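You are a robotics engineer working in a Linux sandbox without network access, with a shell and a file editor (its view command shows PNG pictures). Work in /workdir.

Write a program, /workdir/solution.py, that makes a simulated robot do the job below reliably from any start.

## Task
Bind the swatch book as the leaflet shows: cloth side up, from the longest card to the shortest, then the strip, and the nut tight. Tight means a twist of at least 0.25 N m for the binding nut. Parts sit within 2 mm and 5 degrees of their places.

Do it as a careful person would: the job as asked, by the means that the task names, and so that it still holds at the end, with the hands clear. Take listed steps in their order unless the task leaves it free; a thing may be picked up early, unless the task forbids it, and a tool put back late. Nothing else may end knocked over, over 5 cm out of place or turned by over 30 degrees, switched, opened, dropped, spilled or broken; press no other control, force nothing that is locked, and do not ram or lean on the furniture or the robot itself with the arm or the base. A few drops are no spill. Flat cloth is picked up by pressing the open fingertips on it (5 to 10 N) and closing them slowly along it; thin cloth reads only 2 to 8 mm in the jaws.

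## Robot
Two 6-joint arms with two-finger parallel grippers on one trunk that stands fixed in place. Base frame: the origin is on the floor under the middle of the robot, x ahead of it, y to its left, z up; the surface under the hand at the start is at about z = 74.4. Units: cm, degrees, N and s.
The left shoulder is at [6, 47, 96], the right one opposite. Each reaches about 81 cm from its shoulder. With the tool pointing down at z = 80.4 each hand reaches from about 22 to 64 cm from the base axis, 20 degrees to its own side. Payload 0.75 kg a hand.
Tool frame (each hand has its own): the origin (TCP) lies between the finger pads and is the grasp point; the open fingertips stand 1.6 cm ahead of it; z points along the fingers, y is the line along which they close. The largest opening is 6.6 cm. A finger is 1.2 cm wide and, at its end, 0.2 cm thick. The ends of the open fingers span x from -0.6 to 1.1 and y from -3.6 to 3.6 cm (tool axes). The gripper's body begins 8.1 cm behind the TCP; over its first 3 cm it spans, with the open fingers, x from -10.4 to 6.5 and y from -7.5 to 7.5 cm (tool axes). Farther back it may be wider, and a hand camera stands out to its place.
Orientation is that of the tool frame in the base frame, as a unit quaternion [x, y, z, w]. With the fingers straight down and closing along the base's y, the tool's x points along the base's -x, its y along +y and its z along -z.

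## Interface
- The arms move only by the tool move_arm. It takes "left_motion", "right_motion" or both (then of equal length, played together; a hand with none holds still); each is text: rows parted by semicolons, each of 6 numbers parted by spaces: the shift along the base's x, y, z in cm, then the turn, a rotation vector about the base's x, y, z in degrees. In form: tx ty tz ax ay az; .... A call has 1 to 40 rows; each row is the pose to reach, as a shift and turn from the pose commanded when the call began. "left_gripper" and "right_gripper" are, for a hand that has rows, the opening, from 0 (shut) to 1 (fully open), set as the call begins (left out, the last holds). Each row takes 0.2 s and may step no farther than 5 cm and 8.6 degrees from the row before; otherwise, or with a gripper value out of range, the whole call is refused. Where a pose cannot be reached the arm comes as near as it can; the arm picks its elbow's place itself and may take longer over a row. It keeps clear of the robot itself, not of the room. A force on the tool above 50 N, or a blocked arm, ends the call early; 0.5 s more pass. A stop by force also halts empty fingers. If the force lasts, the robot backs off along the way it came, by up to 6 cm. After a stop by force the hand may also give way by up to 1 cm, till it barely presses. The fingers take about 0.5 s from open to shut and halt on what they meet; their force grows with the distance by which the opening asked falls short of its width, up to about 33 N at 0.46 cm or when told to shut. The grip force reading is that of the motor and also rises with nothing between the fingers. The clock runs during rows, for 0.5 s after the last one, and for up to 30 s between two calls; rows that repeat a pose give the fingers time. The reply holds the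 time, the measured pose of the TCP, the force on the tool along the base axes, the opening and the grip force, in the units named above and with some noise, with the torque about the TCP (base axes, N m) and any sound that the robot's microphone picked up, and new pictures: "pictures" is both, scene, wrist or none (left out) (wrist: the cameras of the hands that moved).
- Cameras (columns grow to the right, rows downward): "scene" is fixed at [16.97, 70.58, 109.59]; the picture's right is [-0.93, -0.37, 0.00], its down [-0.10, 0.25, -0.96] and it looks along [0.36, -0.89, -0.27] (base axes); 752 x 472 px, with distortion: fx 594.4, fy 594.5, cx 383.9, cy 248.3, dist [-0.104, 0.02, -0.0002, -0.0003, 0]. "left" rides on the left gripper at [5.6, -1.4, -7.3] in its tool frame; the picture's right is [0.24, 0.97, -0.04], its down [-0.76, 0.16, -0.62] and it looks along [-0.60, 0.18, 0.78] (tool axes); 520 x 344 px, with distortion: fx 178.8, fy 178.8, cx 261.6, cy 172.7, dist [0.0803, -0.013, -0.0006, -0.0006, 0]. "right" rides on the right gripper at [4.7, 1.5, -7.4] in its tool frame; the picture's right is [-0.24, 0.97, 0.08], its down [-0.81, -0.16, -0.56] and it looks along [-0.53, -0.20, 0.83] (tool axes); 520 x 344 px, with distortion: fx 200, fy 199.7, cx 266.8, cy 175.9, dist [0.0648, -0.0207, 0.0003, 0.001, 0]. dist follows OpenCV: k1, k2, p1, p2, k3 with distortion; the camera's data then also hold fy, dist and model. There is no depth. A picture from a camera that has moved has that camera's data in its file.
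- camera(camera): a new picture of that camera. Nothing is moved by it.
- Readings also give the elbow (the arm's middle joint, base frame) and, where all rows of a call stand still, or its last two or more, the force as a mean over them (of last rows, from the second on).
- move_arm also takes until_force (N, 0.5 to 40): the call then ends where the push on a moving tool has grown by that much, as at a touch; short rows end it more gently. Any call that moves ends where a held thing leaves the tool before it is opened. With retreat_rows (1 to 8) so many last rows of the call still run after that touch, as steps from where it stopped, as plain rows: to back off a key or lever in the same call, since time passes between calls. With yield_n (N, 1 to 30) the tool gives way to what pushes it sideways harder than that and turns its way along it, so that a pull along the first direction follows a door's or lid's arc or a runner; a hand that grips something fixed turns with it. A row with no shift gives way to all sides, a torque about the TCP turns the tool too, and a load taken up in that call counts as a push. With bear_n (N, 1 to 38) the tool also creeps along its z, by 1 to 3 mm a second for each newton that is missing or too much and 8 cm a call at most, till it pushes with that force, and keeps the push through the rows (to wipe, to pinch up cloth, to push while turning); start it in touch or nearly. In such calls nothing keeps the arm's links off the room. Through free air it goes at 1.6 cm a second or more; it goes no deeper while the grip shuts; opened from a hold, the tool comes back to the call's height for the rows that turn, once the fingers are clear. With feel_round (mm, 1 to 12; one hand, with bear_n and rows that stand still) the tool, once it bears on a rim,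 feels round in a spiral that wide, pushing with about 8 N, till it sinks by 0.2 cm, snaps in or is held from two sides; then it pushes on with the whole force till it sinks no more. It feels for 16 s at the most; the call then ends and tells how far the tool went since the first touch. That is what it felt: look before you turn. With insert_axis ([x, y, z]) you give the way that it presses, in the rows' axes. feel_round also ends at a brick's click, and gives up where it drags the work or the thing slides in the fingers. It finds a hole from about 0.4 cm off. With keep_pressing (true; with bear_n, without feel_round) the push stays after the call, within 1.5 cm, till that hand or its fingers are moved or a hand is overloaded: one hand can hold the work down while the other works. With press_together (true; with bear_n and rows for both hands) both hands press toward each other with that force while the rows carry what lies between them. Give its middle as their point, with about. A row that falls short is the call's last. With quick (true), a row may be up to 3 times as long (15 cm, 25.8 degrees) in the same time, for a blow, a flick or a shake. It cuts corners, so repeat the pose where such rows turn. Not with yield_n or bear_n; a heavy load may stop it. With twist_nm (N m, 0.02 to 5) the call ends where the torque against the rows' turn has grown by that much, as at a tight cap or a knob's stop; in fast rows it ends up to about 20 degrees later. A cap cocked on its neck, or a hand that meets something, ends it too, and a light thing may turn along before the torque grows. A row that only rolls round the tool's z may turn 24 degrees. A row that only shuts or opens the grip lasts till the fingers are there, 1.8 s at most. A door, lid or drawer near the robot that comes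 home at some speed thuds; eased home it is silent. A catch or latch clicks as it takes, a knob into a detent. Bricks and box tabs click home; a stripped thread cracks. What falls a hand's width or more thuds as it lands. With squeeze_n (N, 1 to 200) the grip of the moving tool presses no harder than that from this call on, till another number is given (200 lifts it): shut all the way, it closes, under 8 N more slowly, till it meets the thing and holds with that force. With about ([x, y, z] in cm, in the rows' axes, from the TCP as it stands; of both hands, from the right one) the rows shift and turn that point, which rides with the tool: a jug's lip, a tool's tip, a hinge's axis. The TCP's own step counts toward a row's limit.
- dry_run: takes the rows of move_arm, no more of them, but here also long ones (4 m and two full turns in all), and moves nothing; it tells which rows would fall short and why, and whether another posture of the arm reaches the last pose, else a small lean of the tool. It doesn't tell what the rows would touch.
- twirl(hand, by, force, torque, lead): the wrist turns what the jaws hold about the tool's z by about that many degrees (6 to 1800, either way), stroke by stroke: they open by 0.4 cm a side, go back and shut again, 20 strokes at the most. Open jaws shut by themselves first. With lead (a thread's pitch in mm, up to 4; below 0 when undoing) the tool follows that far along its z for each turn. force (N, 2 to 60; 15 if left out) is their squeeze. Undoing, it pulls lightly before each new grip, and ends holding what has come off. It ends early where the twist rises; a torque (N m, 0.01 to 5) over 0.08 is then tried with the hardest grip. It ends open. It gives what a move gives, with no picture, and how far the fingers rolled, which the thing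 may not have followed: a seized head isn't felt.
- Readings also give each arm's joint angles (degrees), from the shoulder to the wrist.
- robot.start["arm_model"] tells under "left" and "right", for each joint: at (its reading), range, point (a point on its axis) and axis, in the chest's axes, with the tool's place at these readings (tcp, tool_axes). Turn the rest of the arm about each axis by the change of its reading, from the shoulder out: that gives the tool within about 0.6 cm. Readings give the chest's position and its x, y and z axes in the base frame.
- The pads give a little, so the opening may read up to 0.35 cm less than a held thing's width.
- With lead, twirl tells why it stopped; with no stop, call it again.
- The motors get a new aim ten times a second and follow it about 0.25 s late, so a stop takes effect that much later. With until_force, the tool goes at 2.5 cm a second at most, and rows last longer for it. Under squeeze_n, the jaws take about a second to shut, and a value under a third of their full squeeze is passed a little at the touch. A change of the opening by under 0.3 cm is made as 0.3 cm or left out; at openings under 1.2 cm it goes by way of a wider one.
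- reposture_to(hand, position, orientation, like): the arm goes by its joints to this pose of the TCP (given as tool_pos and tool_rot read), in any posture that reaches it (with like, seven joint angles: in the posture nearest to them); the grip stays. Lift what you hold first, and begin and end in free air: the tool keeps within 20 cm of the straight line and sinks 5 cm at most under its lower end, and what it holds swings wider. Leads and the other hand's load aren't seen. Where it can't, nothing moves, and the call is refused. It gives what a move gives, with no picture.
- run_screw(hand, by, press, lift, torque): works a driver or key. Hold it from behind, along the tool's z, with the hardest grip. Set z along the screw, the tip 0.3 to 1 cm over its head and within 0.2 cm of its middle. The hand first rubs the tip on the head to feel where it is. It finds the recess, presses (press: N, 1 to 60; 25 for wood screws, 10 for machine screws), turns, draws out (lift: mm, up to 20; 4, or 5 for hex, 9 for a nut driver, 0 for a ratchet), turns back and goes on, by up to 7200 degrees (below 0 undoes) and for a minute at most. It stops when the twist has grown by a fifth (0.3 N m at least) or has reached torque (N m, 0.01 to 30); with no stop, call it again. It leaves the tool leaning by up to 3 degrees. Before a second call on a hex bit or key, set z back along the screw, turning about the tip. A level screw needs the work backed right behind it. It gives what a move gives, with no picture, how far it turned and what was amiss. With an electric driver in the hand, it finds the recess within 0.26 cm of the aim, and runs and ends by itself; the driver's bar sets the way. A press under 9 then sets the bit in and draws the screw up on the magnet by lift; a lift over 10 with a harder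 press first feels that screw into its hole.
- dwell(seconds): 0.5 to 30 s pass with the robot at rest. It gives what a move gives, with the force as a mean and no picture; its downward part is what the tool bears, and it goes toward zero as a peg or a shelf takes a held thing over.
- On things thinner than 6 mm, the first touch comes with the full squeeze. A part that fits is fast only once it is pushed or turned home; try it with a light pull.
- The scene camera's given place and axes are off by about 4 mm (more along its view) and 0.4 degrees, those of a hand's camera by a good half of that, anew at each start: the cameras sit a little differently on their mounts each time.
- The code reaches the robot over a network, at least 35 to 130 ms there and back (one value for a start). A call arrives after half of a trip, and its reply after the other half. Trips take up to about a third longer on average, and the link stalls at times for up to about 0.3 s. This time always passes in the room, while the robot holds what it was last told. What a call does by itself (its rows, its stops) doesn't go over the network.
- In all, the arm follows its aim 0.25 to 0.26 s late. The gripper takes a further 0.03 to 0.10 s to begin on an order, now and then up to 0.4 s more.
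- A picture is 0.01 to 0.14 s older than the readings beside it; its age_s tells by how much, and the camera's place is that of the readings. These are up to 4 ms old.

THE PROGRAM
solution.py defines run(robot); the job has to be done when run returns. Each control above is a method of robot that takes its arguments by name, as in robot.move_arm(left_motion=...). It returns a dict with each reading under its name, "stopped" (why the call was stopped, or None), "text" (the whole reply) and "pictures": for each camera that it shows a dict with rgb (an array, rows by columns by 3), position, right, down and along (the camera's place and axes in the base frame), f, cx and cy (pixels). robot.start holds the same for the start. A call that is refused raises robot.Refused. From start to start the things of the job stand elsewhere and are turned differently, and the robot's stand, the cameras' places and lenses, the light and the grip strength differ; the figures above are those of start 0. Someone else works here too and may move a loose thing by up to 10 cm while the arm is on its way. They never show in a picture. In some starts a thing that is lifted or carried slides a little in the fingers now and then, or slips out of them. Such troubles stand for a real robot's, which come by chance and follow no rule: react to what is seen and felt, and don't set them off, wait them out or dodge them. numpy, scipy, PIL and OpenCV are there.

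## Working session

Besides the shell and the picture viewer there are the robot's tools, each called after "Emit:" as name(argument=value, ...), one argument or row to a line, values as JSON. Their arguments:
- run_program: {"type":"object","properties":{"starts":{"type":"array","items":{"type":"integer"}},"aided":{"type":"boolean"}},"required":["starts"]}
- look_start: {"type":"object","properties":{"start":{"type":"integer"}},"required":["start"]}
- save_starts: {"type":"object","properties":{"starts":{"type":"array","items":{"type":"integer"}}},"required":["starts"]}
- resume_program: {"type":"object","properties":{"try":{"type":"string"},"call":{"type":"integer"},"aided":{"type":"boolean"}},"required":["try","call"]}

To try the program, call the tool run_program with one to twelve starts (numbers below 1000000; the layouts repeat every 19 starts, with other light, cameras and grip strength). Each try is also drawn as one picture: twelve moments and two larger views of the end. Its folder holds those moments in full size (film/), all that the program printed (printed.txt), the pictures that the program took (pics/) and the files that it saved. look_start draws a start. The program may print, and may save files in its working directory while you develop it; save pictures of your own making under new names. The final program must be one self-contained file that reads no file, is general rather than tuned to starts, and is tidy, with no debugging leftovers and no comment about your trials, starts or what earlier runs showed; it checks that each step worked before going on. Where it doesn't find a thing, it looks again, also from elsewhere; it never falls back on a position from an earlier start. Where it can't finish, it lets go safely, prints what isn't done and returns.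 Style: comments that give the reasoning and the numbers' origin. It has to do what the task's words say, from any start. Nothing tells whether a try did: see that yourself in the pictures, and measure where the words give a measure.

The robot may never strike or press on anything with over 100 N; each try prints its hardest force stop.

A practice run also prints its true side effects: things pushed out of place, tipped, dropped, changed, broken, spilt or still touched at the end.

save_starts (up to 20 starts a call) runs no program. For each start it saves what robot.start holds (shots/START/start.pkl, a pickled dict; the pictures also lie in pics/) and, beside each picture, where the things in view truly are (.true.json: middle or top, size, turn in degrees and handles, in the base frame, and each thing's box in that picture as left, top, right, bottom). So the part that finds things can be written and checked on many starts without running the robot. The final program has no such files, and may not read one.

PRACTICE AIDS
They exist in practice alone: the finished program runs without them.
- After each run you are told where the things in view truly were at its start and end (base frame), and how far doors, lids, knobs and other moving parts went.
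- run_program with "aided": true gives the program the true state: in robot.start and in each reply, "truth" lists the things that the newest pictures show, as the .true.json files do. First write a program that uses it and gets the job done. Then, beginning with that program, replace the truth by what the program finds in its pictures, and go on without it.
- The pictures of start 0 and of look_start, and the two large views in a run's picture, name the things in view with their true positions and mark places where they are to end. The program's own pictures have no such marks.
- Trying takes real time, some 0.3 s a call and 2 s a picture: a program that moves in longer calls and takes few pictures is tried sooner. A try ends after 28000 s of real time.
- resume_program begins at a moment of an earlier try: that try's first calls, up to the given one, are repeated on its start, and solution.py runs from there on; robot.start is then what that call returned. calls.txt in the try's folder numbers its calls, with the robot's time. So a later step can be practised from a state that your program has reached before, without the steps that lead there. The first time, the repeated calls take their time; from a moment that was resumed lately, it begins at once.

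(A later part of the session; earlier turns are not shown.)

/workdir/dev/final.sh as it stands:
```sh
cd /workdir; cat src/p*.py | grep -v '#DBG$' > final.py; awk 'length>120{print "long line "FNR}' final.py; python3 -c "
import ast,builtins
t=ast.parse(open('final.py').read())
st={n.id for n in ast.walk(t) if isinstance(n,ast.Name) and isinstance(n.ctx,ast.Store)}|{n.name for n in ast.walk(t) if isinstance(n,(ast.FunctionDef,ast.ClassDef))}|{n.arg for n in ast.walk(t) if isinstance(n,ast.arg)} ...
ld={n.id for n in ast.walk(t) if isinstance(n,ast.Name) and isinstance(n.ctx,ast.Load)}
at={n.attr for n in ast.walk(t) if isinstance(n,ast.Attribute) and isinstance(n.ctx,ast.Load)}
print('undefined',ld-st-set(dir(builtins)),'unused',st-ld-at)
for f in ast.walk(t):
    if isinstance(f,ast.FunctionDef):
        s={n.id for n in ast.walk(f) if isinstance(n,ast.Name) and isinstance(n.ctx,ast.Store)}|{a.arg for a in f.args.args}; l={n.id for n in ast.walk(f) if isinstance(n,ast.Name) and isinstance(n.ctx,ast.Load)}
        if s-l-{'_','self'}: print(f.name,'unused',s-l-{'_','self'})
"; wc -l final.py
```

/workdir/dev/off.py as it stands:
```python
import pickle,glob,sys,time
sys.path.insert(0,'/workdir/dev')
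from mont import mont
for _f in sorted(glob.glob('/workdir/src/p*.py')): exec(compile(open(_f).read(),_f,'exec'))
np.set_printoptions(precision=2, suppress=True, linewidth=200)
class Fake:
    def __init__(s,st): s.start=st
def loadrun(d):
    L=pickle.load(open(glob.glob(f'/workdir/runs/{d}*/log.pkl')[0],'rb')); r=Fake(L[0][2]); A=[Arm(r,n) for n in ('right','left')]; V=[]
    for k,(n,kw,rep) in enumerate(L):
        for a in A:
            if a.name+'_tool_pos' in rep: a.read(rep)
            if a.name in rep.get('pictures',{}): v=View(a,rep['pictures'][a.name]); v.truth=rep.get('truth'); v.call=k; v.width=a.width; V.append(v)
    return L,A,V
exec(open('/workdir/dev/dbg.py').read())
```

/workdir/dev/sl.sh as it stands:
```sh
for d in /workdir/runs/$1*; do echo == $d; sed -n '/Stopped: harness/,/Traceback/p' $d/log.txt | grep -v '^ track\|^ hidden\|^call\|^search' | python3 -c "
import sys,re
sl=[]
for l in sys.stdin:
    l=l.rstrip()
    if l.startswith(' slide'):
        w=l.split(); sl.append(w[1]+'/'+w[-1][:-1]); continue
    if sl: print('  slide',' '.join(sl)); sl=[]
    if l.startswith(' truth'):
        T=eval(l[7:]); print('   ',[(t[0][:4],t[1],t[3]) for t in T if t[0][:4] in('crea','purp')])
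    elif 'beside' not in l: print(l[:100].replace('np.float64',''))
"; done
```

Emit:
run_program(
  starts=[70,74,62,77],
  aided=true,
)

```text
start 70: the program ran to its end; ended at 536 s after 292 calls; force stops 0; side effects: none; picture: runs/056_start70/film.png
truly, at the start (base frame, cm): swatch book back middle [41.9, -0.2, 76.6], turned 111.0 degrees; green satin swatch middle [53.2, 24.8, 76.3], turned 84.0 degrees; cream cotton swatch middle [43.5, -16.0, 76.3], turned 126.0 degrees; red satin swatch middle [55.2, 14.5, 76.3], turned 85.0 degrees; grey wool swatch middle [39.0, 15.9, 76.3], turned 92.0 degrees; purple lining swatch middle [57.3, -7.5, 76.3], turned 116.0 degrees; black crepe swatch middle [36.8, 25.4, 76.3], turned 102.0 degrees; binding strip middle [59.2, -17.6, 76.6], turned -147.0 degrees; binding nut middle [31.4, -16.5, 75.3], turned -176.0 degrees; card rest middle [51.7, -16.4, 75.4], turned -60.0 degrees; orange tray middle [43.0, -40.1, 75.9], turned -92.0 degrees; card rest middle [47.5, 19.8, 75.4], turned -94.0 degrees; nozzle slider middle [34.7, 41.4, 76.0], turned -84.0 degrees; tension nut middle [38.7, -55.1, 75.3], turned -65.0 degrees; jar lid middle [46.9, 44.7, 75.9], turned -44.0 degrees
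truly, at the end (base frame, cm): swatch book back middle [41.9, -0.2, 76.6], turned 111.0 degrees; green satin swatch middle [53.2, 24.8, 76.3], turned 84.0 degrees; cream cotton swatch middle [56.6, -29.9, 74.8], turned 126.0 degrees; red satin swatch middle [55.2, 14.5, 76.3], turned 85.0 degrees; grey wool swatch middle [39.0, 15.9, 76.3], turned 92.0 degrees; purple lining swatch middle [57.1, -7.6, 76.3], turned 116.0 degrees; black crepe swatch middle [36.8, 25.4, 76.3], turned 102.0 degrees; binding strip middle [59.1, -17.7, 76.6], turned -147.0 degrees; binding nut middle [31.4, -16.5, 75.3], turned -176.0 degrees; nozzle slider middle [34.7, 41.4, 76.0], turned -84.0 degrees; orange tray middle [43.0, -40.1, 75.9], turned -92.0 degrees; chalk jar middle [42.5, 50.4, 77.1], turned -54.0 degrees; jar lid middle [46.9, 44.7, 75.9], turned -44.0 degrees; tension nut middle [38.7, -55.1, 75.3], turned -65.0 degrees; card rest middle [47.5, 19.8, 75.4], turned -94.0 degrees; puffer bulb middle [53.0, 47.8, 77.5], turned -109.0 degrees
VERDICT  green OFF  cream OFF  red OFF  grey OFF  purple OFF  black OFF  strip OFF  nut OFF  ['stopped in row 6 (right hand): the held thing '] ['Stopped: harness [ 40.87 -22.78 75.53 -0. -0. -149.95] 74.65924057491594', 'Stopped: HARNESS: card lifted. Not done: card 1, card 2, card 3, card 4, card 5, card 6, strip, nut, tightenin']

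start 74: the program ran to its end; ended at 768 s after 431 calls; force stops 0; side effects: none; picture: runs/056_start74/film.png
truly, at the start (base frame, cm): swatch book back middle [49.6, 4.2, 76.2], turned -87.0 degrees; green satin swatch middle [57.1, 24.0, 75.8], turned -97.0 degrees; cream cotton swatch middle [43.5, -6.4, 75.8], turned 85.0 degrees; red satin swatch middle [59.4, 15.3, 75.8], turned 91.0 degrees; grey wool swatch middle [43.5, 15.2, 75.8], turned 86.0 degrees; purple lining swatch middle [58.2, -9.0, 75.8], turned 86.0 degrees; black crepe swatch middle [41.4, 24.1, 75.8], turned 76.0 degrees; binding strip middle [51.4, -17.3, 76.0], turned -117.0 degrees; binding nut middle [55.3, -23.6, 74.7], turned 46.0 degrees; card rest middle [48.9, -11.5, 74.8], turned -101.0 degrees; card rest middle [51.7, 19.4, 74.8], turned -89.0 degrees; orange tray middle [47.0, -33.7, 75.3], turned -136.0 degrees; nozzle slider middle [40.5, 44.0, 75.2], turned -47.0 degrees; puffer bulb middle [58.7, 39.6, 76.7], turned -40.0 degrees
truly, at the end (base frame, cm): swatch book back middle [49.6, 4.2, 76.2], turned -87.0 degrees; green satin swatch middle [57.1, 24.0, 75.8], turned -97.0 degrees; cream cotton swatch middle [35.0, -27.2, 74.1], turned -6.0 degrees; red satin swatch middle [59.4, 15.3, 75.8], turned 91.0 degrees; grey wool swatch middle [43.5, 15.2, 75.8], turned 86.0 degrees; purple lining swatch middle [58.7, -8.6, 75.8], turned 85.0 degrees; black crepe swatch middle [41.4, 24.1, 75.8], turned 76.0 degrees; binding strip middle [51.9, -16.8, 76.0], turned -117.0 degrees; binding nut middle [55.3, -23.6, 74.7], turned 46.0 degrees; nozzle slider middle [40.5, 44.0, 75.2], turned -47.0 degrees; tension nut middle [31.8, -51.2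, 74.7], turned -129.0 degrees; orange tray middle [47.0, -33.7, 75.3], turned -136.0 degrees; card rest middle [51.7, 19.4, 74.8], turned -89.0 degrees; jar lid middle [54.8, 45.3, 75.1], turned -147.0 degrees; puffer bulb middle [58.7, 39.6, 76.7], turned -40.0 degrees; card rest middle [49.5, -11.0, 74.8], turned -101.0 degrees
VERDICT  green OFF  cream OFF  red OFF  grey OFF  purple OFF  black OFF  strip OFF  nut OFF  ['the fingers did not get down beside the card 2', 'the fingers did not get down beside the card 2'] ['Stopped: harness [ 36.78 -9.13 75.6 0. 0. 169.43] 73.93971177226682', 'Stopped: HARNESS: card lifted. Not done: card 1, card 2, card 3, card 4, card 5, card 6, strip, nut, tightenin']

start 62: the program ran to its end; ended at 409 s after 226 calls; force stops 0; side effects: none; picture: runs/056_start62/film.png
truly, at the start (base frame, cm): swatch book back middle [43.4, -12.8, 76.7], turned -75.0 degrees; green satin swatch middle [55.2, 8.8, 76.2], turned 57.0 degrees; cream cotton swatch middle [41.6, -25.0, 76.2], turned -104.0 degrees; red satin swatch middle [50.9, 0.5, 76.2], turned -127.0 degrees; grey wool swatch middle [39.8, 10.1, 76.2], turned -138.0 degrees; purple lining swatch middle [57.0, -26.4, 76.2], turned 94.0 degrees; black crepe swatch middle [43.4, 18.8, 76.2], turned -138.0 degrees; binding strip middle [52.2, -34.2, 76.4], turned -152.0 degrees; binding nut middle [30.2, -24.0, 75.2], turned -13.0 degrees; card rest middle [48.0, -30.0, 75.2], turned -96.0 degrees; card rest middle [48.6, 8.7, 75.2], turned -130.0 degrees; orange tray middle [37.8, -52.5, 75.7], turned -107.0 degrees; jar lid middle [48.0, 26.3, 75.7], turned -108.0 degrees; nozzle slider middle [43.5, 34.9, 75.8], turned -95.0 degrees
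truly, at the end (base frame, cm): swatch book back middle [43.4, -12.8, 76.7], turned -75.0 degrees; green satin swatch middle [55.2, 8.8, 76.2], turned 57.0 degrees; cream cotton swatch middle [48.8, -46.4, 74.6], turned 48.0 degrees; red satin swatch middle [50.9, 0.5, 76.2], turned -127.0 degrees; grey wool swatch middle [39.8, 10.1, 76.2], turned -138.0 degrees; purple lining swatch middle [56.8, -26.4, 76.2], turned 94.0 degrees; black crepe swatch middle [43.4, 18.8, 76.2], turned -138.0 degrees; binding strip middle [52.0, -34.3, 76.4], turned -152.0 degrees; binding nut middle [30.2, -24.0, 75.2], turned -13.0 degrees; nozzle slider middle [43.5, 34.9, 75.8], turned -95.0 degrees; orange tray middle [37.8, -52.5, 75.7], turned -107.0 degrees; card rest middle [47.7, -30.1, 75.2], turned -96.0 degrees; jar lid middle [48.0, 26.3, 75.7], turned -108.0 degrees; tension nut middle [30.0, -65.9, 75.3], turned -52.0 degrees; chalk jar middle [58.2, 35.1, 76.9], turned -111.0 degrees; card rest middle [48.6, 8.7, 75.2], turned -130.0 degrees
VERDICT  green OFF  cream OFF  red OFF  grey OFF  purple OFF  black OFF  strip OFF  nut OFF  [] ['Stopped: harness [ 47.2 -29.94 75.7 8.6 3.55 -7.03] 74.32133506047909', 'Stopped: HARNESS: card lifted. Not done: card 1, card 2, card 3, card 4, card 5, card 6, strip, nut, tightenin']

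start 77: the program ran to its end; ended at 416 s after 221 calls; force stops 0; side effects: none; picture: runs/056_start77/film.png
truly, at the start (base frame, cm): swatch book back middle [37.5, -3.2, 75.7], turned 109.0 degrees; green satin swatch middle [49.1, 22.1, 75.5], turned 98.0 degrees; cream cotton swatch middle [39.9, -18.1, 75.5], turned 98.0 degrees; red satin swatch middle [51.3, 14.2, 75.5], turned 98.0 degrees; grey wool swatch middle [35.5, 13.6, 75.5], turned 79.0 degrees; purple lining swatch middle [55.0, -16.1, 75.5], turned 103.0 degrees; black crepe swatch middle [33.3, 22.1, 75.5], turned 76.0 degrees; binding strip middle [51.5, -25.6, 75.7], turned -118.0 degrees; binding nut middle [46.0, -21.3, 74.8], turned 179.0 degrees; card rest middle [47.0, -21.5, 74.5], turned -82.0 degrees; card rest middle [43.8, 17.8, 74.5], turned -89.0 degrees; orange tray middle [45.3, -41.8, 74.8], turned -45.0 degrees; jar lid middle [46.4, 34.8, 74.8], turned -78.0 degrees; nozzle slider middle [33.0, 38.7, 74.9], turned -111.0 degrees; puffer bulb middle [57.2, 36.4, 76.4], turned -124.0 degrees; chalk jar middle [44.0, 47.1, 76.0], turned -59.0 degrees
truly, at the end (base frame, cm): swatch book back middle [37.5, -3.2, 75.7], turned 109.0 degrees; green satin swatch middle [49.1, 22.1, 75.5], turned 98.0 degrees; cream cotton swatch middle [32.2, -38.4, 73.8], turned -12.0 degrees; red satin swatch middle [51.3, 14.2, 75.5], turned 98.0 degrees; grey wool swatch middle [35.5, 13.6, 75.5], turned 79.0 degrees; purple lining swatch middle [55.3, -15.8, 75.5], turned 103.0 degrees; black crepe swatch middle [33.3, 22.1, 75.5], turned 76.0 degrees; binding strip middle [51.7, -25.4, 75.7], turned -119.0 degrees; binding nut middle [46.4, -21.0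, 74.8], turned 178.0 degrees; nozzle slider middle [33.0, 38.7, 74.9], turned -111.0 degrees; jar lid middle [46.4, 34.8, 74.8], turned -78.0 degrees; chalk jar middle [44.0, 47.1, 76.0], turned -59.0 degrees; orange tray middle [45.3, -41.8, 74.8], turned -45.0 degrees; card rest middle [43.8, 17.8, 74.5], turned -89.0 degrees; tension nut middle [29.9, -59.3, 74.4], turned -140.0 degrees; card rest middle [47.3, -21.1, 74.5], turned -83.0 degrees
VERDICT  green OFF  cream OFF  red OFF  grey OFF  purple OFF  black OFF  strip OFF  nut OFF  [] ['Stopped: harness [ 34.69 -22.96 74.42 9.05 1.67 -172.28] 73.39927856174252', 'Stopped: HARNESS: card lifted. Not done: card 1, card 2, card 3, card 4, card 5, card 6, strip, nut, tightenin']
```

```bash
cd /workdir; sh dev/sl.sh 056
```

```text
== /workdir/runs/056_start62
Stopped: harness [ 47.2 -29.94 75.7 8.6 3.55 -7.03] 74.32133506047909
way out [((14.5), 'right', array([-5., 1., 0.])), ((14.5), 'right', array([-5., 
  slide 0.08/2.8 0.03/-4.2 -0.01/-4.6 0.08/-4.4 0.08/-5.4
    [('crea', [36.7, -28.9, 75.6], 10), ('purp', [56.8, -26.4, 76.2], 0)]
card 2 leg 6.7 right [-10.72 -0. 0.92 -9.42 -0. 179.75] [ 48. -42. 74.64 0. 0. 108. ] call 192
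 err [-0.04 -0.02 0.02] [2.4, 0.8, 3.4] lack 0.32
 hand [-0. 0. 0.06 -0.23 -0.46 0.06] 0.95 5.88
    [('crea', [36.8, -28.9, 80.7], 10), ('purp', [56.8, -26.4, 76.2], 0)]
Stopped: HARNESS: card lifted. Not done: card 1, card 2, card 3, card 4, card 5, card 6, strip, nut,
 hand [ 0.02 -0.01 -0.02 -0.14 0.13 -0.07] 0.97 5.88
== /workdir/runs/056_start70
Stopped: harness [ 40.87 -22.78 75.53 -0. -0. -149.95] 74.65924057491594
way out [((7.5), 'right', array([-9., -5., 0.])), ((7.9), 'right', array([-9., -
  slide -0.22/2.7 0.02/-2.9 0.01/-4.2 0.03/-3.5 0.03/-4.1 0.05/-3.3 0.03/-5.2 0.05/-4.2
    [('crea', [39.6, -23.7, 75.3], 0), ('purp', [57.1, -7.6, 76.3], 0)]
card 2 leg 1.0 right [-0.6 0. 0.91 -0. 0. 0. ] False call 194
 err [-0.01 -0.01 0.03] [2.7, -0.4, 3.1] lack 0.26
Trying again: stopped in row 6 (right hand): the held thing left the tool; the commanded pose is now
    [('crea', [39.6, -23.7, 75.3], 0), ('purp', [57.1, -7.6, 76.3], 0)]
card 2 leg 1.0 right [-0.6 0. 0.91 -0. 0. 0. ] False call 263
 err [0.04 0. 0.12] [-2.4, -2.9, 3.1] lack 0.26
 hand [ 0. -0.06 0. -0.06 -0.06 0.14] 0.91 5.12
    [('crea', [39.7, -23.5, 80.3], 0), ('purp', [57.1, -7.6, 76.3], 0)]
Stopped: HARNESS: card lifted. Not done: card 1, card 2, card 3, card 4, card 5, card 6, strip, nut,
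 hand [-0. 0. 0.01 -0.12 -0.03 -0.06] 0.83 5.12
== /workdir/runs/056_start74
Stopped: harness [ 36.78 -9.13 75.6 0. 0. 169.43] 73.93971177226682
way out [((12.1), 'right', array([-4., 1., 0.])), ((12.3), 'right', array([-4., 
  slide 0.11/3.6 0.09/-4.3 -0.05/-5.0 -0.06/-4.1
    [('crea', [42.7, -10.3, 74.6], 0), ('purp', [58.2, -9.0, 75.8], 0)]
card 2 leg 11.2 right [-0.6 0. 0.89 -0. 0. 0. ] False call 191
 err [-0.2 0.34 -1.35] [-5.1, -4.6, 25.3] lack 0.24
    [('crea', [43.0, -10.0, 74.6], 0), ('purp', [58.5, -8.8, 75.8], 0)]
card 2 leg 12.6 right [-4.86 0. 0.89 -0. 0. 0. ] [ 36. -21. 74.26 0. 0. 84. ] call 261
 err [-0.08 0.18 -1.35] [-6.6, -6.0, 25.1] lack 0.24
    [('crea', [43.3, -9.7, 74.6], 0), ('purp', [58.8, -8.6, 75.8], 0)]
way out [((13.7), 'right', array([-4., 1., 0.])), ((14.0), 'right', array([-4., 
  slide 0.41/3.4 0.08/-4.8 -0.01/-4.3 0.05/-4.6
    [('crea', [40.1, -9.0, 74.6], 0), ('purp', [58.8, -8.6, 75.8], 0)]
card 2 leg 2.1 right [-0.6 0. 0.89 -0. 0. 0. ] False call 400
 err [ 0.03 -0.21 0.25] [-2.2, -4.5, 2.7] lack 0.24
 hand [ 0.04 0.15 -0.01 -0.32 0.16 0.46] 0.83 5.92
    [('crea', [40.0, -9.1, 79.4], 0), ('purp', [58.7, -8.6, 75.8], 0)]
Stopped: HARNESS: card lifted. Not done: card 1, card 2, card 3, card 4, card 5, card 6, strip, nut,
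 hand [ 0.01 0.02 0.01 -0.34 0.07 0.14] 0.77 5.92
== /workdir/runs/056_start77
Stopped: harness [ 34.69 -22.96 74.42 9.05 1.67 -172.28] 73.39927856174252
way out [((9.2), 'right', array([-7., -1., 0.])), ((9.2), 'right', array([-7., -
  slide 0.20/2.0 0.07/-4.0 -0.03/-4.6 0.03/-5.1 -0.04/-4.5 -0.07/-5.1
    [('crea', [38.0, -22.5, 74.3], 0), ('purp', [55.1, -15.9, 75.5], 0)]
card 2 leg 3.2 right [-0.6 0. 0.9 -0. 0. 0. ] False call 191
 err [-0.19 0.17 -0.27] [0.7, 1.5, 12.3] lack 0.25
 hand [-0.19 -0.19 0.03 -0.23 -0.22 -0.48] 0.88 5.39
    [('crea', [38.2, -22.4, 79.2], 0), ('purp', [55.3, -15.8, 75.5], 0)]
Stopped: HARNESS: card lifted. Not done: card 1, card 2, card 3, card 4, card 5, card 6, strip, nut,
 hand [ 0.04 -0.02 0.08 -0.2 -0.3 -0.03] 0.97 5.39
```

```bash
cd /workdir; sh dev/final.sh; cp final.py solution.py; cp final.py v/final_057.py; rm -rf v/src_057; cp -r src v/src_057; grep -n "DBG\|truth\|open(\|print(" solution.py
```

```text
undefined set() unused {'_'}
1930 final.py
1776:                print('Trying again:', error)
1927:        print('The swatch book is bound.')
1929:        print('Stopped: %s. Not done: %s.' % (error, ', '.join(job.undone)))
```

Emit:
run_program(
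  starts=[105,106,107,108,109,110],
)

```text
start 105: the program ran to its end; ended at 2024 s after 1135 calls; force stops 2, the hardest at 51 N; side effects: none; picture: runs/057_start105/film.png
truly, at the start (base frame, cm): swatch book back middle [45.5, 7.2, 76.2], turned -82.0 degrees; green satin swatch middle [56.3, -7.8, 76.0], turned -110.0 degrees; cream cotton swatch middle [44.0, 25.7, 76.0], turned -80.0 degrees; red satin swatch middle [55.1, -17.4, 76.0], turned 69.0 degrees; grey wool swatch middle [41.5, -12.4, 76.0], turned -104.0 degrees; purple lining swatch middle [58.5, 27.0, 76.0], turned -84.0 degrees; black crepe swatch middle [42.6, -3.0, 76.0], turned -104.0 degrees; binding strip middle [57.2, 17.2, 76.2], turned -154.0 degrees; binding nut middle [34.3, -14.8, 74.8], turned 38.0 degrees; card rest middle [50.3, -10.5, 75.0], turned -109.0 degrees; card rest middle [50.7, 21.2, 75.0], turned -84.0 degrees; orange tray middle [43.4, -31.0, 75.4], turned -91.0 degrees; nozzle slider middle [35.4, 44.9, 75.5], turned -45.0 degrees; jar lid middle [44.9, 44.6, 75.3], turned -40.0 degrees; puffer bulb middle [56.2, 43.1, 77.1], turned -76.0 degrees
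truly, at the end (base frame, cm): swatch book back middle [34.1, 9.5, 76.2], turned -174.0 degrees; green satin swatch middle [34.1, 9.2, 74.7], turned -174.0 degrees; red satin swatch middle [55.1, -17.4, 76.0], turned 69.0 degrees; grey wool swatch middle [41.5, -12.4, 76.0], turned -104.0 degrees; purple lining swatch middle [61.4, 25.1, 76.0], turned -80.0 degrees; black crepe swatch middle [42.6, -3.0, 76.0], turned -104.0 degrees; binding strip middle [60.6, 15.4, 76.2], turned -150.0 degrees; binding nut middle [34.3, -14.8, 74.8], turned 38.0 degrees; nozzle slider middle [35.4, 44.9, 75.5], turned -45.0 degrees; orange tray middle [43.4, -31.0, 75.4], turned -91.0 degrees; jar lid middle [44.9, 44.6, 75.3], turned -40.0 degrees; chalk jar middle [51.6, 51.7, 76.6], turned -96.0 degrees; puffer bulb middle [56.3, 43.3, 77.1], turned -68.0 degrees; card rest middle [53.9, 19.4, 75.0], turned -79.0 degrees; card rest middle [50.3, -10.5, 75.0], turned -109.0 degrees; bobbin winder middle [54.5, -59.0, 79.1], turned -122.0 degrees
Trying again: stopped in row 6 (right hand): the held thing left the tool; the commanded pose is now the measured one
Trying again: stopped in row 4 (left hand): the held thing left the tool; the commanded pose is now the measured one
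Trying again: the fingers did not get down beside the card 2
Trying again: the fingers did not get down beside the card 2
Trying again: stopped in row 7 (left hand): the force on the tool passed its limit at 50 N (the readings are from after the stop); the commanded pose is now the measured one
Trying again: the fingers did not get down beside the card 2
Trying again: the fingers did not get down beside the card 2
Trying again: stopped in row 6 (left hand): the force on the tool passed its limit at 51 N (the readings are from after the stop); the commanded pose is now the measured one
Trying again: the fingers did not get down beside the card 2
Trying again: stopped in row 6 (left hand): the held thing left the tool; the commanded pose is now the measured one
Trying again: the fingers did not get down beside the card 2
Trying again: the fingers did not get down beside the card 2
Stopped: the card 2 could not be dealt with. Not done: card 2, card 3, card 4, card 5, card 6, strip, nut, tightening.

start 106: the program ran to its end; ended at 1132 s after 757 calls; force stops 0; side effects: none; picture: runs/057_start106/film.png
truly, at the start (base frame, cm): swatch book back middle [38.1, -6.6, 75.2], turned -101.0 degrees; green satin swatch middle [38.0, 14.8, 74.8], turned 97.0 degrees; cream cotton swatch middle [27.3, -23.5, 74.8], turned 89.0 degrees; red satin swatch middle [39.4, 4.8, 74.8], turned 95.0 degrees; grey wool swatch middle [25.6, 4.7, 74.8], turned 94.0 degrees; purple lining swatch middle [41.6, -27.3, 74.8], turned 65.0 degrees; black crepe swatch middle [23.7, 14.8, 74.8], turned 85.0 degrees; binding strip middle [35.8, -34.9, 75.1], turned -105.0 degrees; binding nut middle [43.7, -23.1, 73.7], turned -92.0 degrees; leaflet middle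 [62.4, -23.9, 86.7], turned -99.0 degrees; card rest middle [32.0, -29.0, 73.8], turned -105.0 degrees; card rest middle [33.0, 9.8, 73.8], turned -91.0 degrees; orange tray middle [24.1, -47.8, 74.3], turned -46.0 degrees; jar lid middle [43.4, 27.0, 74.2], turned -146.0 degrees; chalk jar middle [36.2, 34.5, 75.4], turned -118.0 degrees
truly, at the end (base frame, cm): swatch book back middle [34.1, -11.3, 75.2], turned 51.0 degrees; green satin swatch middle [33.9, -10.9, 73.7], turned 51.0 degrees; cream cotton swatch middle [33.1, -10.3, 74.0], turned 51.0 degrees; red satin swatch middle [32.3, -9.6, 74.3], turned 51.0 degrees; grey wool swatch middle [31.5, -9.0, 74.6], turned 51.0 degrees; purple lining swatch middle [30.6, -8.4, 74.9], turned 51.0 degrees; black crepe swatch middle [29.8, -7.7, 75.2], turned 52.0 degrees; binding strip middle [28.2, -6.4, 75.8], turned -129.0 degrees; binding nut middle [28.2, -6.4, 77.0], turned -171.0 degrees; nozzle slider middle [29.5, 39.4, 74.3], turned -139.0 degrees; card rest middle [32.1, -28.9, 73.8], turned -104.0 degrees; chalk jar middle [36.2, 34.5, 75.4], turned -118.0 degrees; orange tray middle [24.1, -47.8, 74.3], turned -46.0 degrees; jar lid middle [43.4, 27.0, 74.2], turned -146.0 degrees; puffer bulb middle [50.2, 33.8, 75.8], turned -106.0 degrees; card rest middle [33.0, 9.8, 73.8], turned -91.0 degrees
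Trying again: stopped in row 8 (left hand): the held thing left the tool; the commanded pose is now the measured one
Trying again: the fingers missed the card 3
The swatch book is bound.

start 107: the program ran to its end; ended at 934 s after 652 calls; force stops 0; side effects: none; picture: runs/057_start107/film.png
truly, at the start (base frame, cm): swatch book back middle [43.1, -0.9, 76.7], turned -72.0 degrees; green satin swatch middle [44.1, 23.3, 76.5], turned 93.0 degrees; cream cotton swatch middle [33.9, -18.0, 76.5], turned 99.0 degrees; red satin swatch middle [47.7, 14.0, 76.5], turned -79.0 degrees; grey wool swatch middle [32.2, 12.3, 76.5], turned -77.0 degrees; purple lining swatch middle [49.1, -15.8, 76.5], turned 100.0 degrees; black crepe swatch middle [29.3, 21.4, 76.5], turned 87.0 degrees; binding strip middle [46.4, -26.6, 76.7], turned -74.0 degrees; binding nut middle [37.9, -22.0, 75.9], turned -126.0 degrees; card rest middle [39.6, 18.1, 75.5], turned -84.0 degrees; card rest middle [40.9, -21.8, 75.5], turned -80.0 degrees; jar lid middle [37.1, 34.2, 75.9], turned -114.0 degrees; nozzle slider middle [27.5, 44.5, 76.1], turned -134.0 degrees; puffer bulb middle [46.1, 45.1, 77.7], turned -96.0 degrees; chalk jar middle [37.4, 47.5, 77.2], turned -64.0 degrees; orange tray middle [39.2, -43.7, 75.9], turned -131.0 degrees
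truly, at the end (base frame, cm): swatch book back middle [31.6, -4.7, 76.7], turned 10.0 degrees; green satin swatch middle [31.7, -4.4, 75.3], turned 11.0 degrees; cream cotton swatch middle [31.5, -3.5, 75.6], turned 11.0 degrees; red satin swatch middle [31.3, -2.5, 75.9], turned 10.0 degrees; grey wool swatch middle [31.1, -1.5, 76.2], turned 10.0 degrees; purple lining swatch middle [30.9, -0.6, 76.5], turned 10.0 degrees; black crepe swatch middle [30.8, 0.4, 76.8], turned 10.0 degrees; binding strip middle [30.4, 2.2, 77.3], turned 9.0 degrees; binding nut middle [30.4, 2.3, 78.4], turned 178.0 degrees; nozzle slider middle [27.5, 44.5, 76.1], turned -134.0 degrees; jar lid middle [37.1, 34.2, 75.9], turned -114.0 degrees; chalk jar middle [37.4, 47.5, 77.2], turned -64.0 degrees; orange tray middle [39.2, -43.7, 75.9], turned -131.0 degrees; tension nut middle [33.6, -52.9, 75.4], turned -146.0 degrees; card rest middle [40.9, -21.8, 75.5], turned -80.0 degrees; card rest middle [39.6, 18.1, 75.5], turned -84.0 degrees
Trying again: stopped in row 6 (left hand): the held thing left the tool; the commanded pose is now the measured one
The swatch book is bound.

start 108: the program ran to its end; ended at 798 s after 606 calls; force stops 0; side effects: none; picture: runs/057_start108/film.png
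truly, at the start (base frame, cm): swatch book back middle [41.9, -0.2, 76.6], turned 111.0 degrees; green satin swatch middle [53.2, 24.8, 76.3], turned 84.0 degrees; cream cotton swatch middle [43.5, -16.0, 76.3], turned 126.0 degrees; red satin swatch middle [55.2, 14.5, 76.3], turned 85.0 degrees; grey wool swatch middle [39.0, 15.9, 76.3], turned 92.0 degrees; purple lining swatch middle [57.3, -7.4, 76.3], turned 116.0 degrees; black crepe swatch middle [36.8, 25.4, 76.3], turned 102.0 degrees; binding strip middle [59.2, -17.6, 76.6], turned -147.0 degrees; binding nut middle [31.4, -16.5, 75.3], turned -176.0 degrees; card rest middle [47.5, 19.8, 75.4], turned -94.0 degrees; nozzle slider middle [34.7, 41.4, 76.0], turned -84.0 degrees; jar lid middle [46.9, 44.7, 75.9], turned -44.0 degrees; chalk jar middle [42.5, 50.4, 77.1], turned -54.0 degrees; puffer bulb middle [53.0, 47.8, 77.5], turned -109.0 degrees; card rest middle [51.7, -16.4, 75.4], turned -60.0 degrees
truly, at the end (base frame, cm): swatch book back middle [42.6, 0.2, 76.6], turned 111.0 degrees; green satin swatch middle [42.4, -0.1, 75.3], turned 110.0 degrees; cream cotton swatch middle [41.5, -0.3, 75.5], turned 110.0 degrees; red satin swatch middle [40.6, -0.6, 75.8], turned 110.0 degrees; grey wool swatch middle [39.7, -0.9, 76.1], turned 110.0 degrees; purple lining swatch middle [38.8, -1.2, 76.4], turned 110.0 degrees; black crepe swatch middle [38.0, -1.6, 76.6], turned 110.0 degrees; binding strip middle [36.3, -2.2, 77.1], turned -70.0 degrees; binding nut middle [36.2, -2.2, 78.2], turned -58.0 degrees; orange tray middle [43.0, -40.1, 75.9], turned -92.0 degrees; chalk jar middle [42.5, 50.4, 77.1], turned -54.0 degrees; jar lid middle [46.9, 44.7, 75.9], turned -44.0 degrees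; card rest middle [47.5, 19.8, 75.4], turned -94.0 degrees; puffer bulb middle [53.0, 47.8, 77.5], turned -109.0 degrees; hem marker foot middle [40.6, 61.7, 77.2], turned -30.0 degrees; card rest middle [51.7, -16.4, 75.4], turned -60.0 degrees
Stopped: the nut does not get tight. Not done: tightening.

start 109: the program ran to its end; ended at 861 s after 538 calls; force stops 0; side effects: none; picture: runs/057_start109/film.png
truly, at the start (base frame, cm): swatch book back middle [40.5, -6.1, 76.9], turned -88.0 degrees; green satin swatch middle [45.8, 4.4, 76.4], turned 84.0 degrees; cream cotton swatch middle [35.1, -29.0, 76.4], turned 97.0 degrees; red satin swatch middle [32.5, -19.2, 76.4], turned 88.0 degrees; grey wool swatch middle [48.3, -17.9, 76.4], turned 105.0 degrees; purple lining swatch middle [29.9, 4.3, 76.4], turned 93.0 degrees; black crepe swatch middle [50.5, -26.9, 76.4], turned 82.0 degrees; binding strip middle [34.0, 12.3, 76.7], turned -27.0 degrees; binding nut middle [23.6, -16.2, 75.4], turned -74.0 degrees; card rest middle [39.3, 8.8, 75.5], turned 91.0 degrees; orange tray middle [25.8, -49.7, 76.0], turned -62.0 degrees; jar lid middle [37.9, 24.4, 76.0], turned -102.0 degrees; card rest middle [40.0, -23.3, 75.5], turned 96.0 degrees; puffer bulb middle [51.0, 27.9, 77.7], turned -141.0 degrees; leaflet middle [68.7, -1.9, 87.8], turned -90.0 degrees; tension nut middle [24.7, -66.0, 75.5], turned -59.0 degrees
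truly, at the end (base frame, cm): swatch book back middle [43.5, -11.9, 78.0], turned -71.0 degrees; green satin swatch middle [43.7, -12.0, 76.4], turned -70.0 degrees; cream cotton swatch middle [44.7, -11.5, 76.6], turned -70.0 degrees; red satin swatch middle [45.7, -11.2, 76.8], turned -70.0 degrees; grey wool swatch middle [46.8, -10.9, 77.0], turned -70.0 degrees; purple lining swatch middle [47.8, -10.5, 77.2], turned -70.0 degrees; black crepe swatch middle [48.8, -10.1, 77.4], turned -70.0 degrees; binding strip middle [50.8, -9.3, 77.8], turned 110.0 degrees; binding nut middle [51.0, -9.3, 79.4], turned -96.0 degrees; nozzle slider middle [27.8, 34.4, 76.1], turned -136.0 degrees; orange tray middle [25.8, -49.7, 76.0], turned -62.0 degrees; jar lid middle [37.9, 24.4, 76.0], turned -102.0 degrees; chalk jar middle [42.9, 37.4, 77.2], turned -95.0 degrees; card rest middle [39.7, -23.0, 75.5], turned 95.0 degrees; puffer bulb middle [51.0, 27.9, 77.7], turned -141.0 degrees; card rest middle [39.3, 8.8, 75.5], turned 91.0 degrees
Trying again: the back is not where it was
Trying again: row 4 steps farther than a row can; nothing moved
Stopped: the back is nowhere to be seen. Not done: nut, tightening.

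start 110: the program ran to its end; ended at 1142 s after 802 calls; force stops 0; side effects: none; picture: runs/057_start110/film.png
truly, at the start (base frame, cm): swatch book back middle [39.6, 6.4, 75.9], turned -92.0 degrees; green satin swatch middle [50.7, -3.2, 75.7], turned -74.0 degrees; cream cotton swatch middle [37.7, 23.8, 75.7], turned -86.0 degrees; red satin swatch middle [54.1, -11.1, 75.7], turned -89.0 degrees; grey wool swatch middle [38.2, -13.7, 75.7], turned -74.0 degrees; purple lining swatch middle [54.6, 25.6, 75.7], turned 92.0 degrees; black crepe swatch middle [35.0, -5.7, 75.7], turned 87.0 degrees; binding strip middle [52.7, 17.6, 75.9], turned -10.0 degrees; binding nut middle [31.5, -12.2, 75.1], turned 148.0 degrees; card rest middle [46.0, -8.3, 74.8], turned -81.0 degrees; orange tray middle [41.7, -27.6, 75.3], turned -144.0 degrees; card rest middle [45.1, 20.1, 74.8], turned -82.0 degrees; tension nut middle [35.5, -43.0, 74.7], turned -77.0 degrees; jar lid middle [41.2, 42.8, 75.2], turned -31.0 degrees; chalk jar middle [45.4, 47.6, 76.5], turned -50.0 degrees
truly, at the end (base frame, cm): swatch book back middle [40.7, 4.1, 75.9], turned 112.0 degrees; green satin swatch middle [40.4, 3.8, 74.6], turned 111.0 degrees; cream cotton swatch middle [39.6, 3.5, 74.9], turned 111.0 degrees; red satin swatch middle [38.7, 3.2, 75.2], turned 112.0 degrees; grey wool swatch middle [37.8, 2.9, 75.4], turned 111.0 degrees; purple lining swatch middle [36.9, 2.5, 75.7], turned 111.0 degrees; black crepe swatch middle [36.1, 2.2, 76.0], turned 111.0 degrees; binding strip middle [34.4, 1.5, 76.5], turned 112.0 degrees; binding nut middle [34.4, 1.5, 77.5], turned -52.0 degrees; tension nut middle [35.5, -43.0, 74.7], turned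 -77.0 degrees; orange tray middle [41.7, -27.6, 75.3], turned -144.0 degrees; jar lid middle [41.2, 42.8, 75.2], turned -31.0 degrees; chalk jar middle [45.4, 47.6, 76.5], turned -50.0 degrees; card rest middle [45.1, 20.1, 74.8], turned -82.0 degrees; nozzle slider middle [36.0, 55.8, 75.4], turned -94.0 degrees; bobbin winder middle [49.0, -54.5, 78.7], turned -117.0 degrees
Trying again: the fingers did not get down beside the nut
The swatch book is bound.
```

```bash
cd /workdir; cat dev/pm.py dev/pl.py; echo; head -c 1500 dev/pp.py; echo; head -c 1500 dev/rp.py; ls runs/057_start109; head -5 runs/057_start109/calls.txt | cut -c1-300
```

```text
# pm.py RUN lo hi [maxz] : montage of the program's own pictures
import glob,cv2,numpy as np,json,os,sys
num=lambda f:int(os.path.basename(f).split('_')[0]); fs=sorted(glob.glob('/workdir/runs/%s/pics/*.png'%sys.argv[1]),key=num)
ims=[]
for f in fs:
    j=json.load(open(f[:-3]+'json'))
    if int(sys.argv[2])<=num(f)<=int(sys.argv[3]) and j['position'][2]<float((sys.argv+[999])[4]):
        im=cv2.imread(f)[:300,100:440]; im=np.ascontiguousarray(im); cv2.putText(im,'%s z%.1f'%(os.path.basename(f)[:5],j['position'][2]),(5,290),0,.7,(0,255,255),2); ims.append(im)
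print(len(ims)); ims=ims[:20]; ims+=[ims[0]*0]*(-len(ims)%5)
cv2.imwrite('/workdir/v/a.png',np.vstack([np.hstack(ims[i:i+5]) for i in range(0,len(ims),5)]))
# pl.py RUN lo hi : list the program's pictures with camera places
import glob,json,sys,os
num=lambda f:int(os.path.basename(f).split('_')[0])
print(' '.join('%d%s(%d,%d,%d)'%(num(f),os.path.basename(f).split('_')[1][0],*json.load(open(f))['position']) for f in sorted(glob.glob(f'/workdir/runs/{sys.argv[1]}/pics/*.json'),key=num) if int(sys.argv[2])<=num(f)<=int(sys.argv[3])))

# rebuild a job and its views from the pics of a run without log.pkl (needs shots/START/start.pkl)
from rp import *
import json
def rebuild(run):
    st=pickle.load(open('/workdir/shots/%s/start.pkl'%run.split('start')[1],'rb')); r=Fake(st); r.log=[]; job=Job(r)
    num=lambda f:int(os.path.basename(f).split('_')[0]); fs=[f for f in sorted(glob.glob('/workdir/runs/%s/pics/*t.png'%run),key=num) if num(f)>0]
    def view(f,width=6.6):
        j=json.load(open(f[:-3]+'json')); j['rgb']=cv2.imread(f)[...,::-1].copy(); a=job.arms['left' in os.path.basename(f)]
        a.q=a.inverse(pose(j['position'],rotvec(np.array([j['right'],j['down'],j['along']]).T))@inv(a.mount)); a.width=width
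        v=View(a,j); v.call=num(f); return v
    first=[(a.q,a.width) for a in job.arms]
    for a in job.arms: a.reposture=lambda T:0
    job.survey=lambda shift=0:[view(f) for f in fs[:18]]
    job.set_up()
    return job,lambda lo,hi,width=6.6:[view(f,width) for f in fs if lo<=num(f)<=hi]

# replay a logged run's set_up -> job (cached), views with calibration
from off import *
import os
class Replay:
    Refused=KeyError
    def __init__(s,L): s.L=L; s.k=0; s.start=L[0][2]; s.log=[]
    def __getattr__(s,n):
        if n.startswith('__'): raise AttributeError(n)
        def f(**kw):
            s.k+=1; assert s.L[s.k][0]==n,(s.k,n,s.L[s.k][0]); return s.L[s.k][2]
        return f
def replay(d):
    L=pickle.load(open(glob.glob(f'/workdir/runs/{d}*/log.pkl')[0],'rb')); f=f'/workdir/v/job_{d}.pkl'
    job=Job(Replay(L))
    if not os.path.exists(f):
        job.set_up(); pickle.dump(([(a.errors,a.balance) for a in job.arms],job.back.__dict__,{k:p.__dict__ for k,p in job.loose.items()},job.table.__dict__),open(f,'wb'))
    E,b,lo,tb=pickle.load(open(f,'rb'))
    def mk(d): p=Part('back',1,None); p.__dict__.update(d); return p
    for a,e in zip(job.arms,E): a.errors,a.balance=e
    job.back=mk(b); job.loose={k:mk(v) for k,v in lo.items()}; job.table=Table.__new__(Table); job.table.__dict__.update(tb)
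    def views(lo=0,hi=10**9):
        T={}
        for k,(n,kw,rep) in enumerate(L[:hi]):
            for t in rep.get('truth',[]): T[t['name']]=t
            if k<lo: continue
            for a in job.arms:
                if a.name+'_tool_pos' in rep: a.read(rep)
                if a.name in rep.get('pictures',{}):
                    v=View(a,rep['pictures'][a.name]); v.call=k; v.width=a.width; v.raw=dict(T)
                    v.truth={p.name:p for p in truth_partcalls.txt
film
film.png
pics
printed.txt
solution.py
1 1.3 s reposture_to
2 3.6 s reposture_to
3 4.6 s move_arm
4 5.4 s move_arm
5 7.4 s move_arm
```

View /workdir/runs/057_start109/film.png

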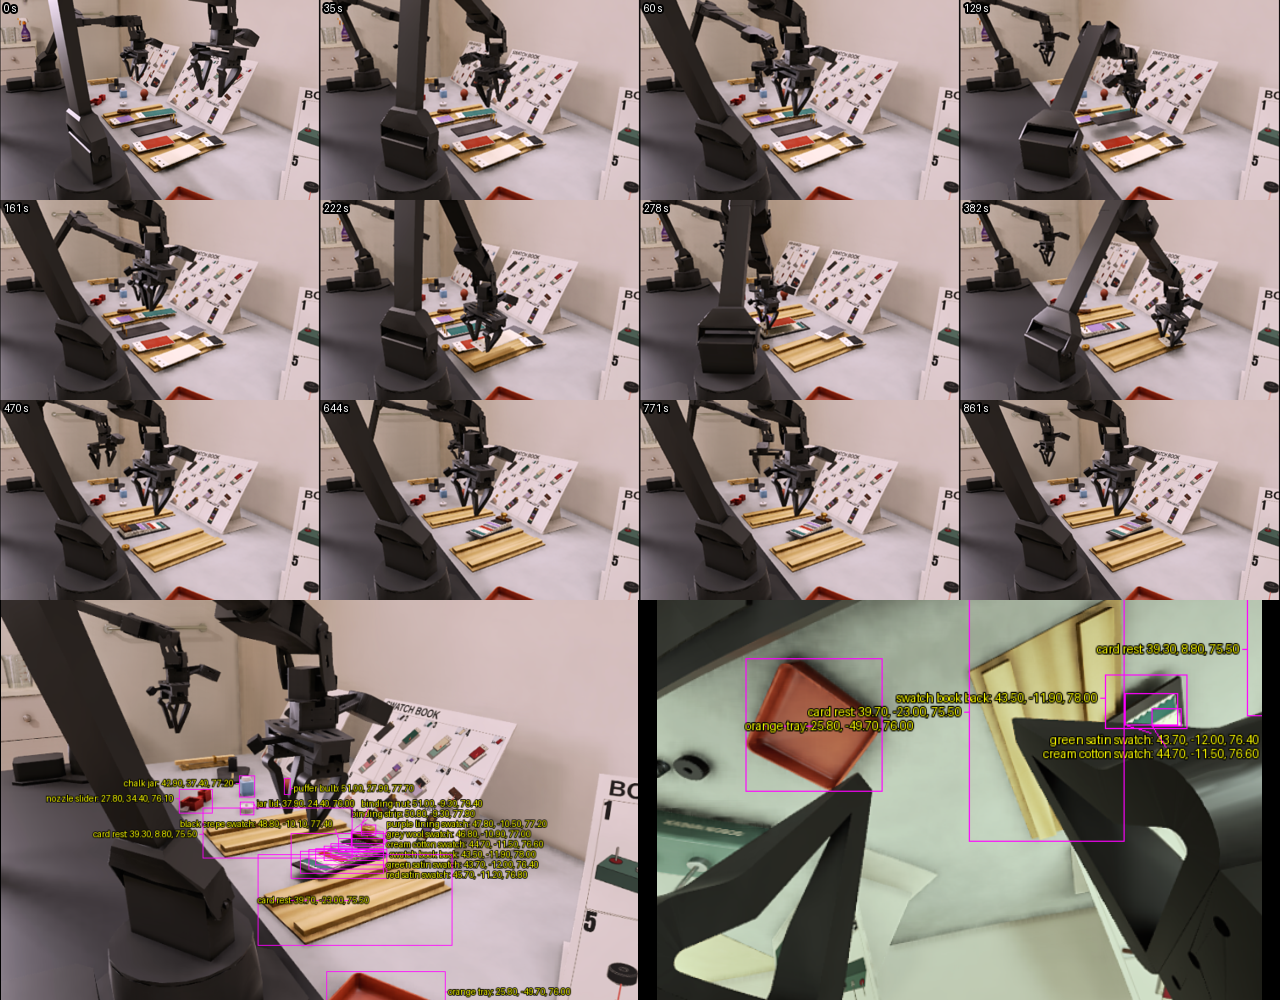

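```bash
cd /workdir/dev; python3 pl.py 057_start109 330 400; sed -n '335,400p' ../runs/057_start109/calls.txt | tr '\n' ';' | sed 's/ s move_arm//g'
```

```text
332l(34,17,90) 337l(36,-4,90) 340l(33,-4,88) 347l(31,-3,86) 351l(31,-4,91) 353l(30,0,91) 363r(28,-17,90) 365r(28,-17,87) 367r(28,-16,85) 372r(28,-15,89) 381r(26,-3,91) 383r(24,-3,89) 388r(22,-3,88) 391r(23,-1,89) 395r(24,-3,89) 400r(22,-3,88)
335 501.0;336 503.2;337 505.4;338 507.5;339 508.5;340 509.3;341 510.3;342 511.1;343 512.1;344 513.1;345 514.1;346 515.6;347 516.5;348 517.5;349 519.3;350 520.1;351 521.2;352 523.0;353 523.7;354 524.7;355 525.7;356 527.3;357 528.7;358 529.4;359 530.5;360 532.2;361 533.0;362 534.2;363 536.0;364 536.8;365 538.0;366 539.8;367 540.6 s reposture_to;368 541.4 s reposture_to;369 543.5;370 545.4;371 547.4;372 549.4;373 551.4;374 552.4;375 553.1;376 554.5;377 557.3;378 559.6;379 561.5;380 563.1;381 565.3;382 567.7;383 570.0;384 572.4;385 573.2;386 575.2;387 576.0;388 577.1;389 577.9;390 578.7;391 579.5;392 580.2;393 581.5;394 582.7;395 583.5 s reposture_to;396 584.3 s reposture_to;397 585.9;398 587.7;399 588.5;400 590.5;
```

Emit:
save_starts(
  starts=[105,108,109,110,106],
)

```text
shots/105: start.pkl, pics/000_scene.true.json, pics/000_right.true.json, pics/000_left.true.json
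shots/108: start.pkl, pics/000_scene.true.json, pics/000_right.true.json, pics/000_left.true.json
shots/109: start.pkl, pics/000_scene.true.json, pics/000_right.true.json, pics/000_left.true.json
shots/110: start.pkl, pics/000_scene.true.json, pics/000_right.true.json, pics/000_left.true.json
shots/106: start.pkl, pics/000_scene.true.json, pics/000_right.true.json, pics/000_left.true.json
```

```bash
cd /workdir/dev; python3 pl.py 057_start109 400 460; python3 pm.py 057_start109 372 450
```

```text
400r(22,-3,88) 403r(23,-1,89) 406r(24,-3,89) 418r(55,-10,89) 428r(38,-13,95) 430r(38,0,95) 432r(41,-1,95) 435r(38,0,96) 444r(37,-13,95) 446r(37,-1,95) 448r(44,-2,95) 450r(44,-12,94) 452r(21,-34,103) 454r(35,-36,103) 456r(42,-24,102) 458r(39,-9,100) 460r(31,2,101)
18
```

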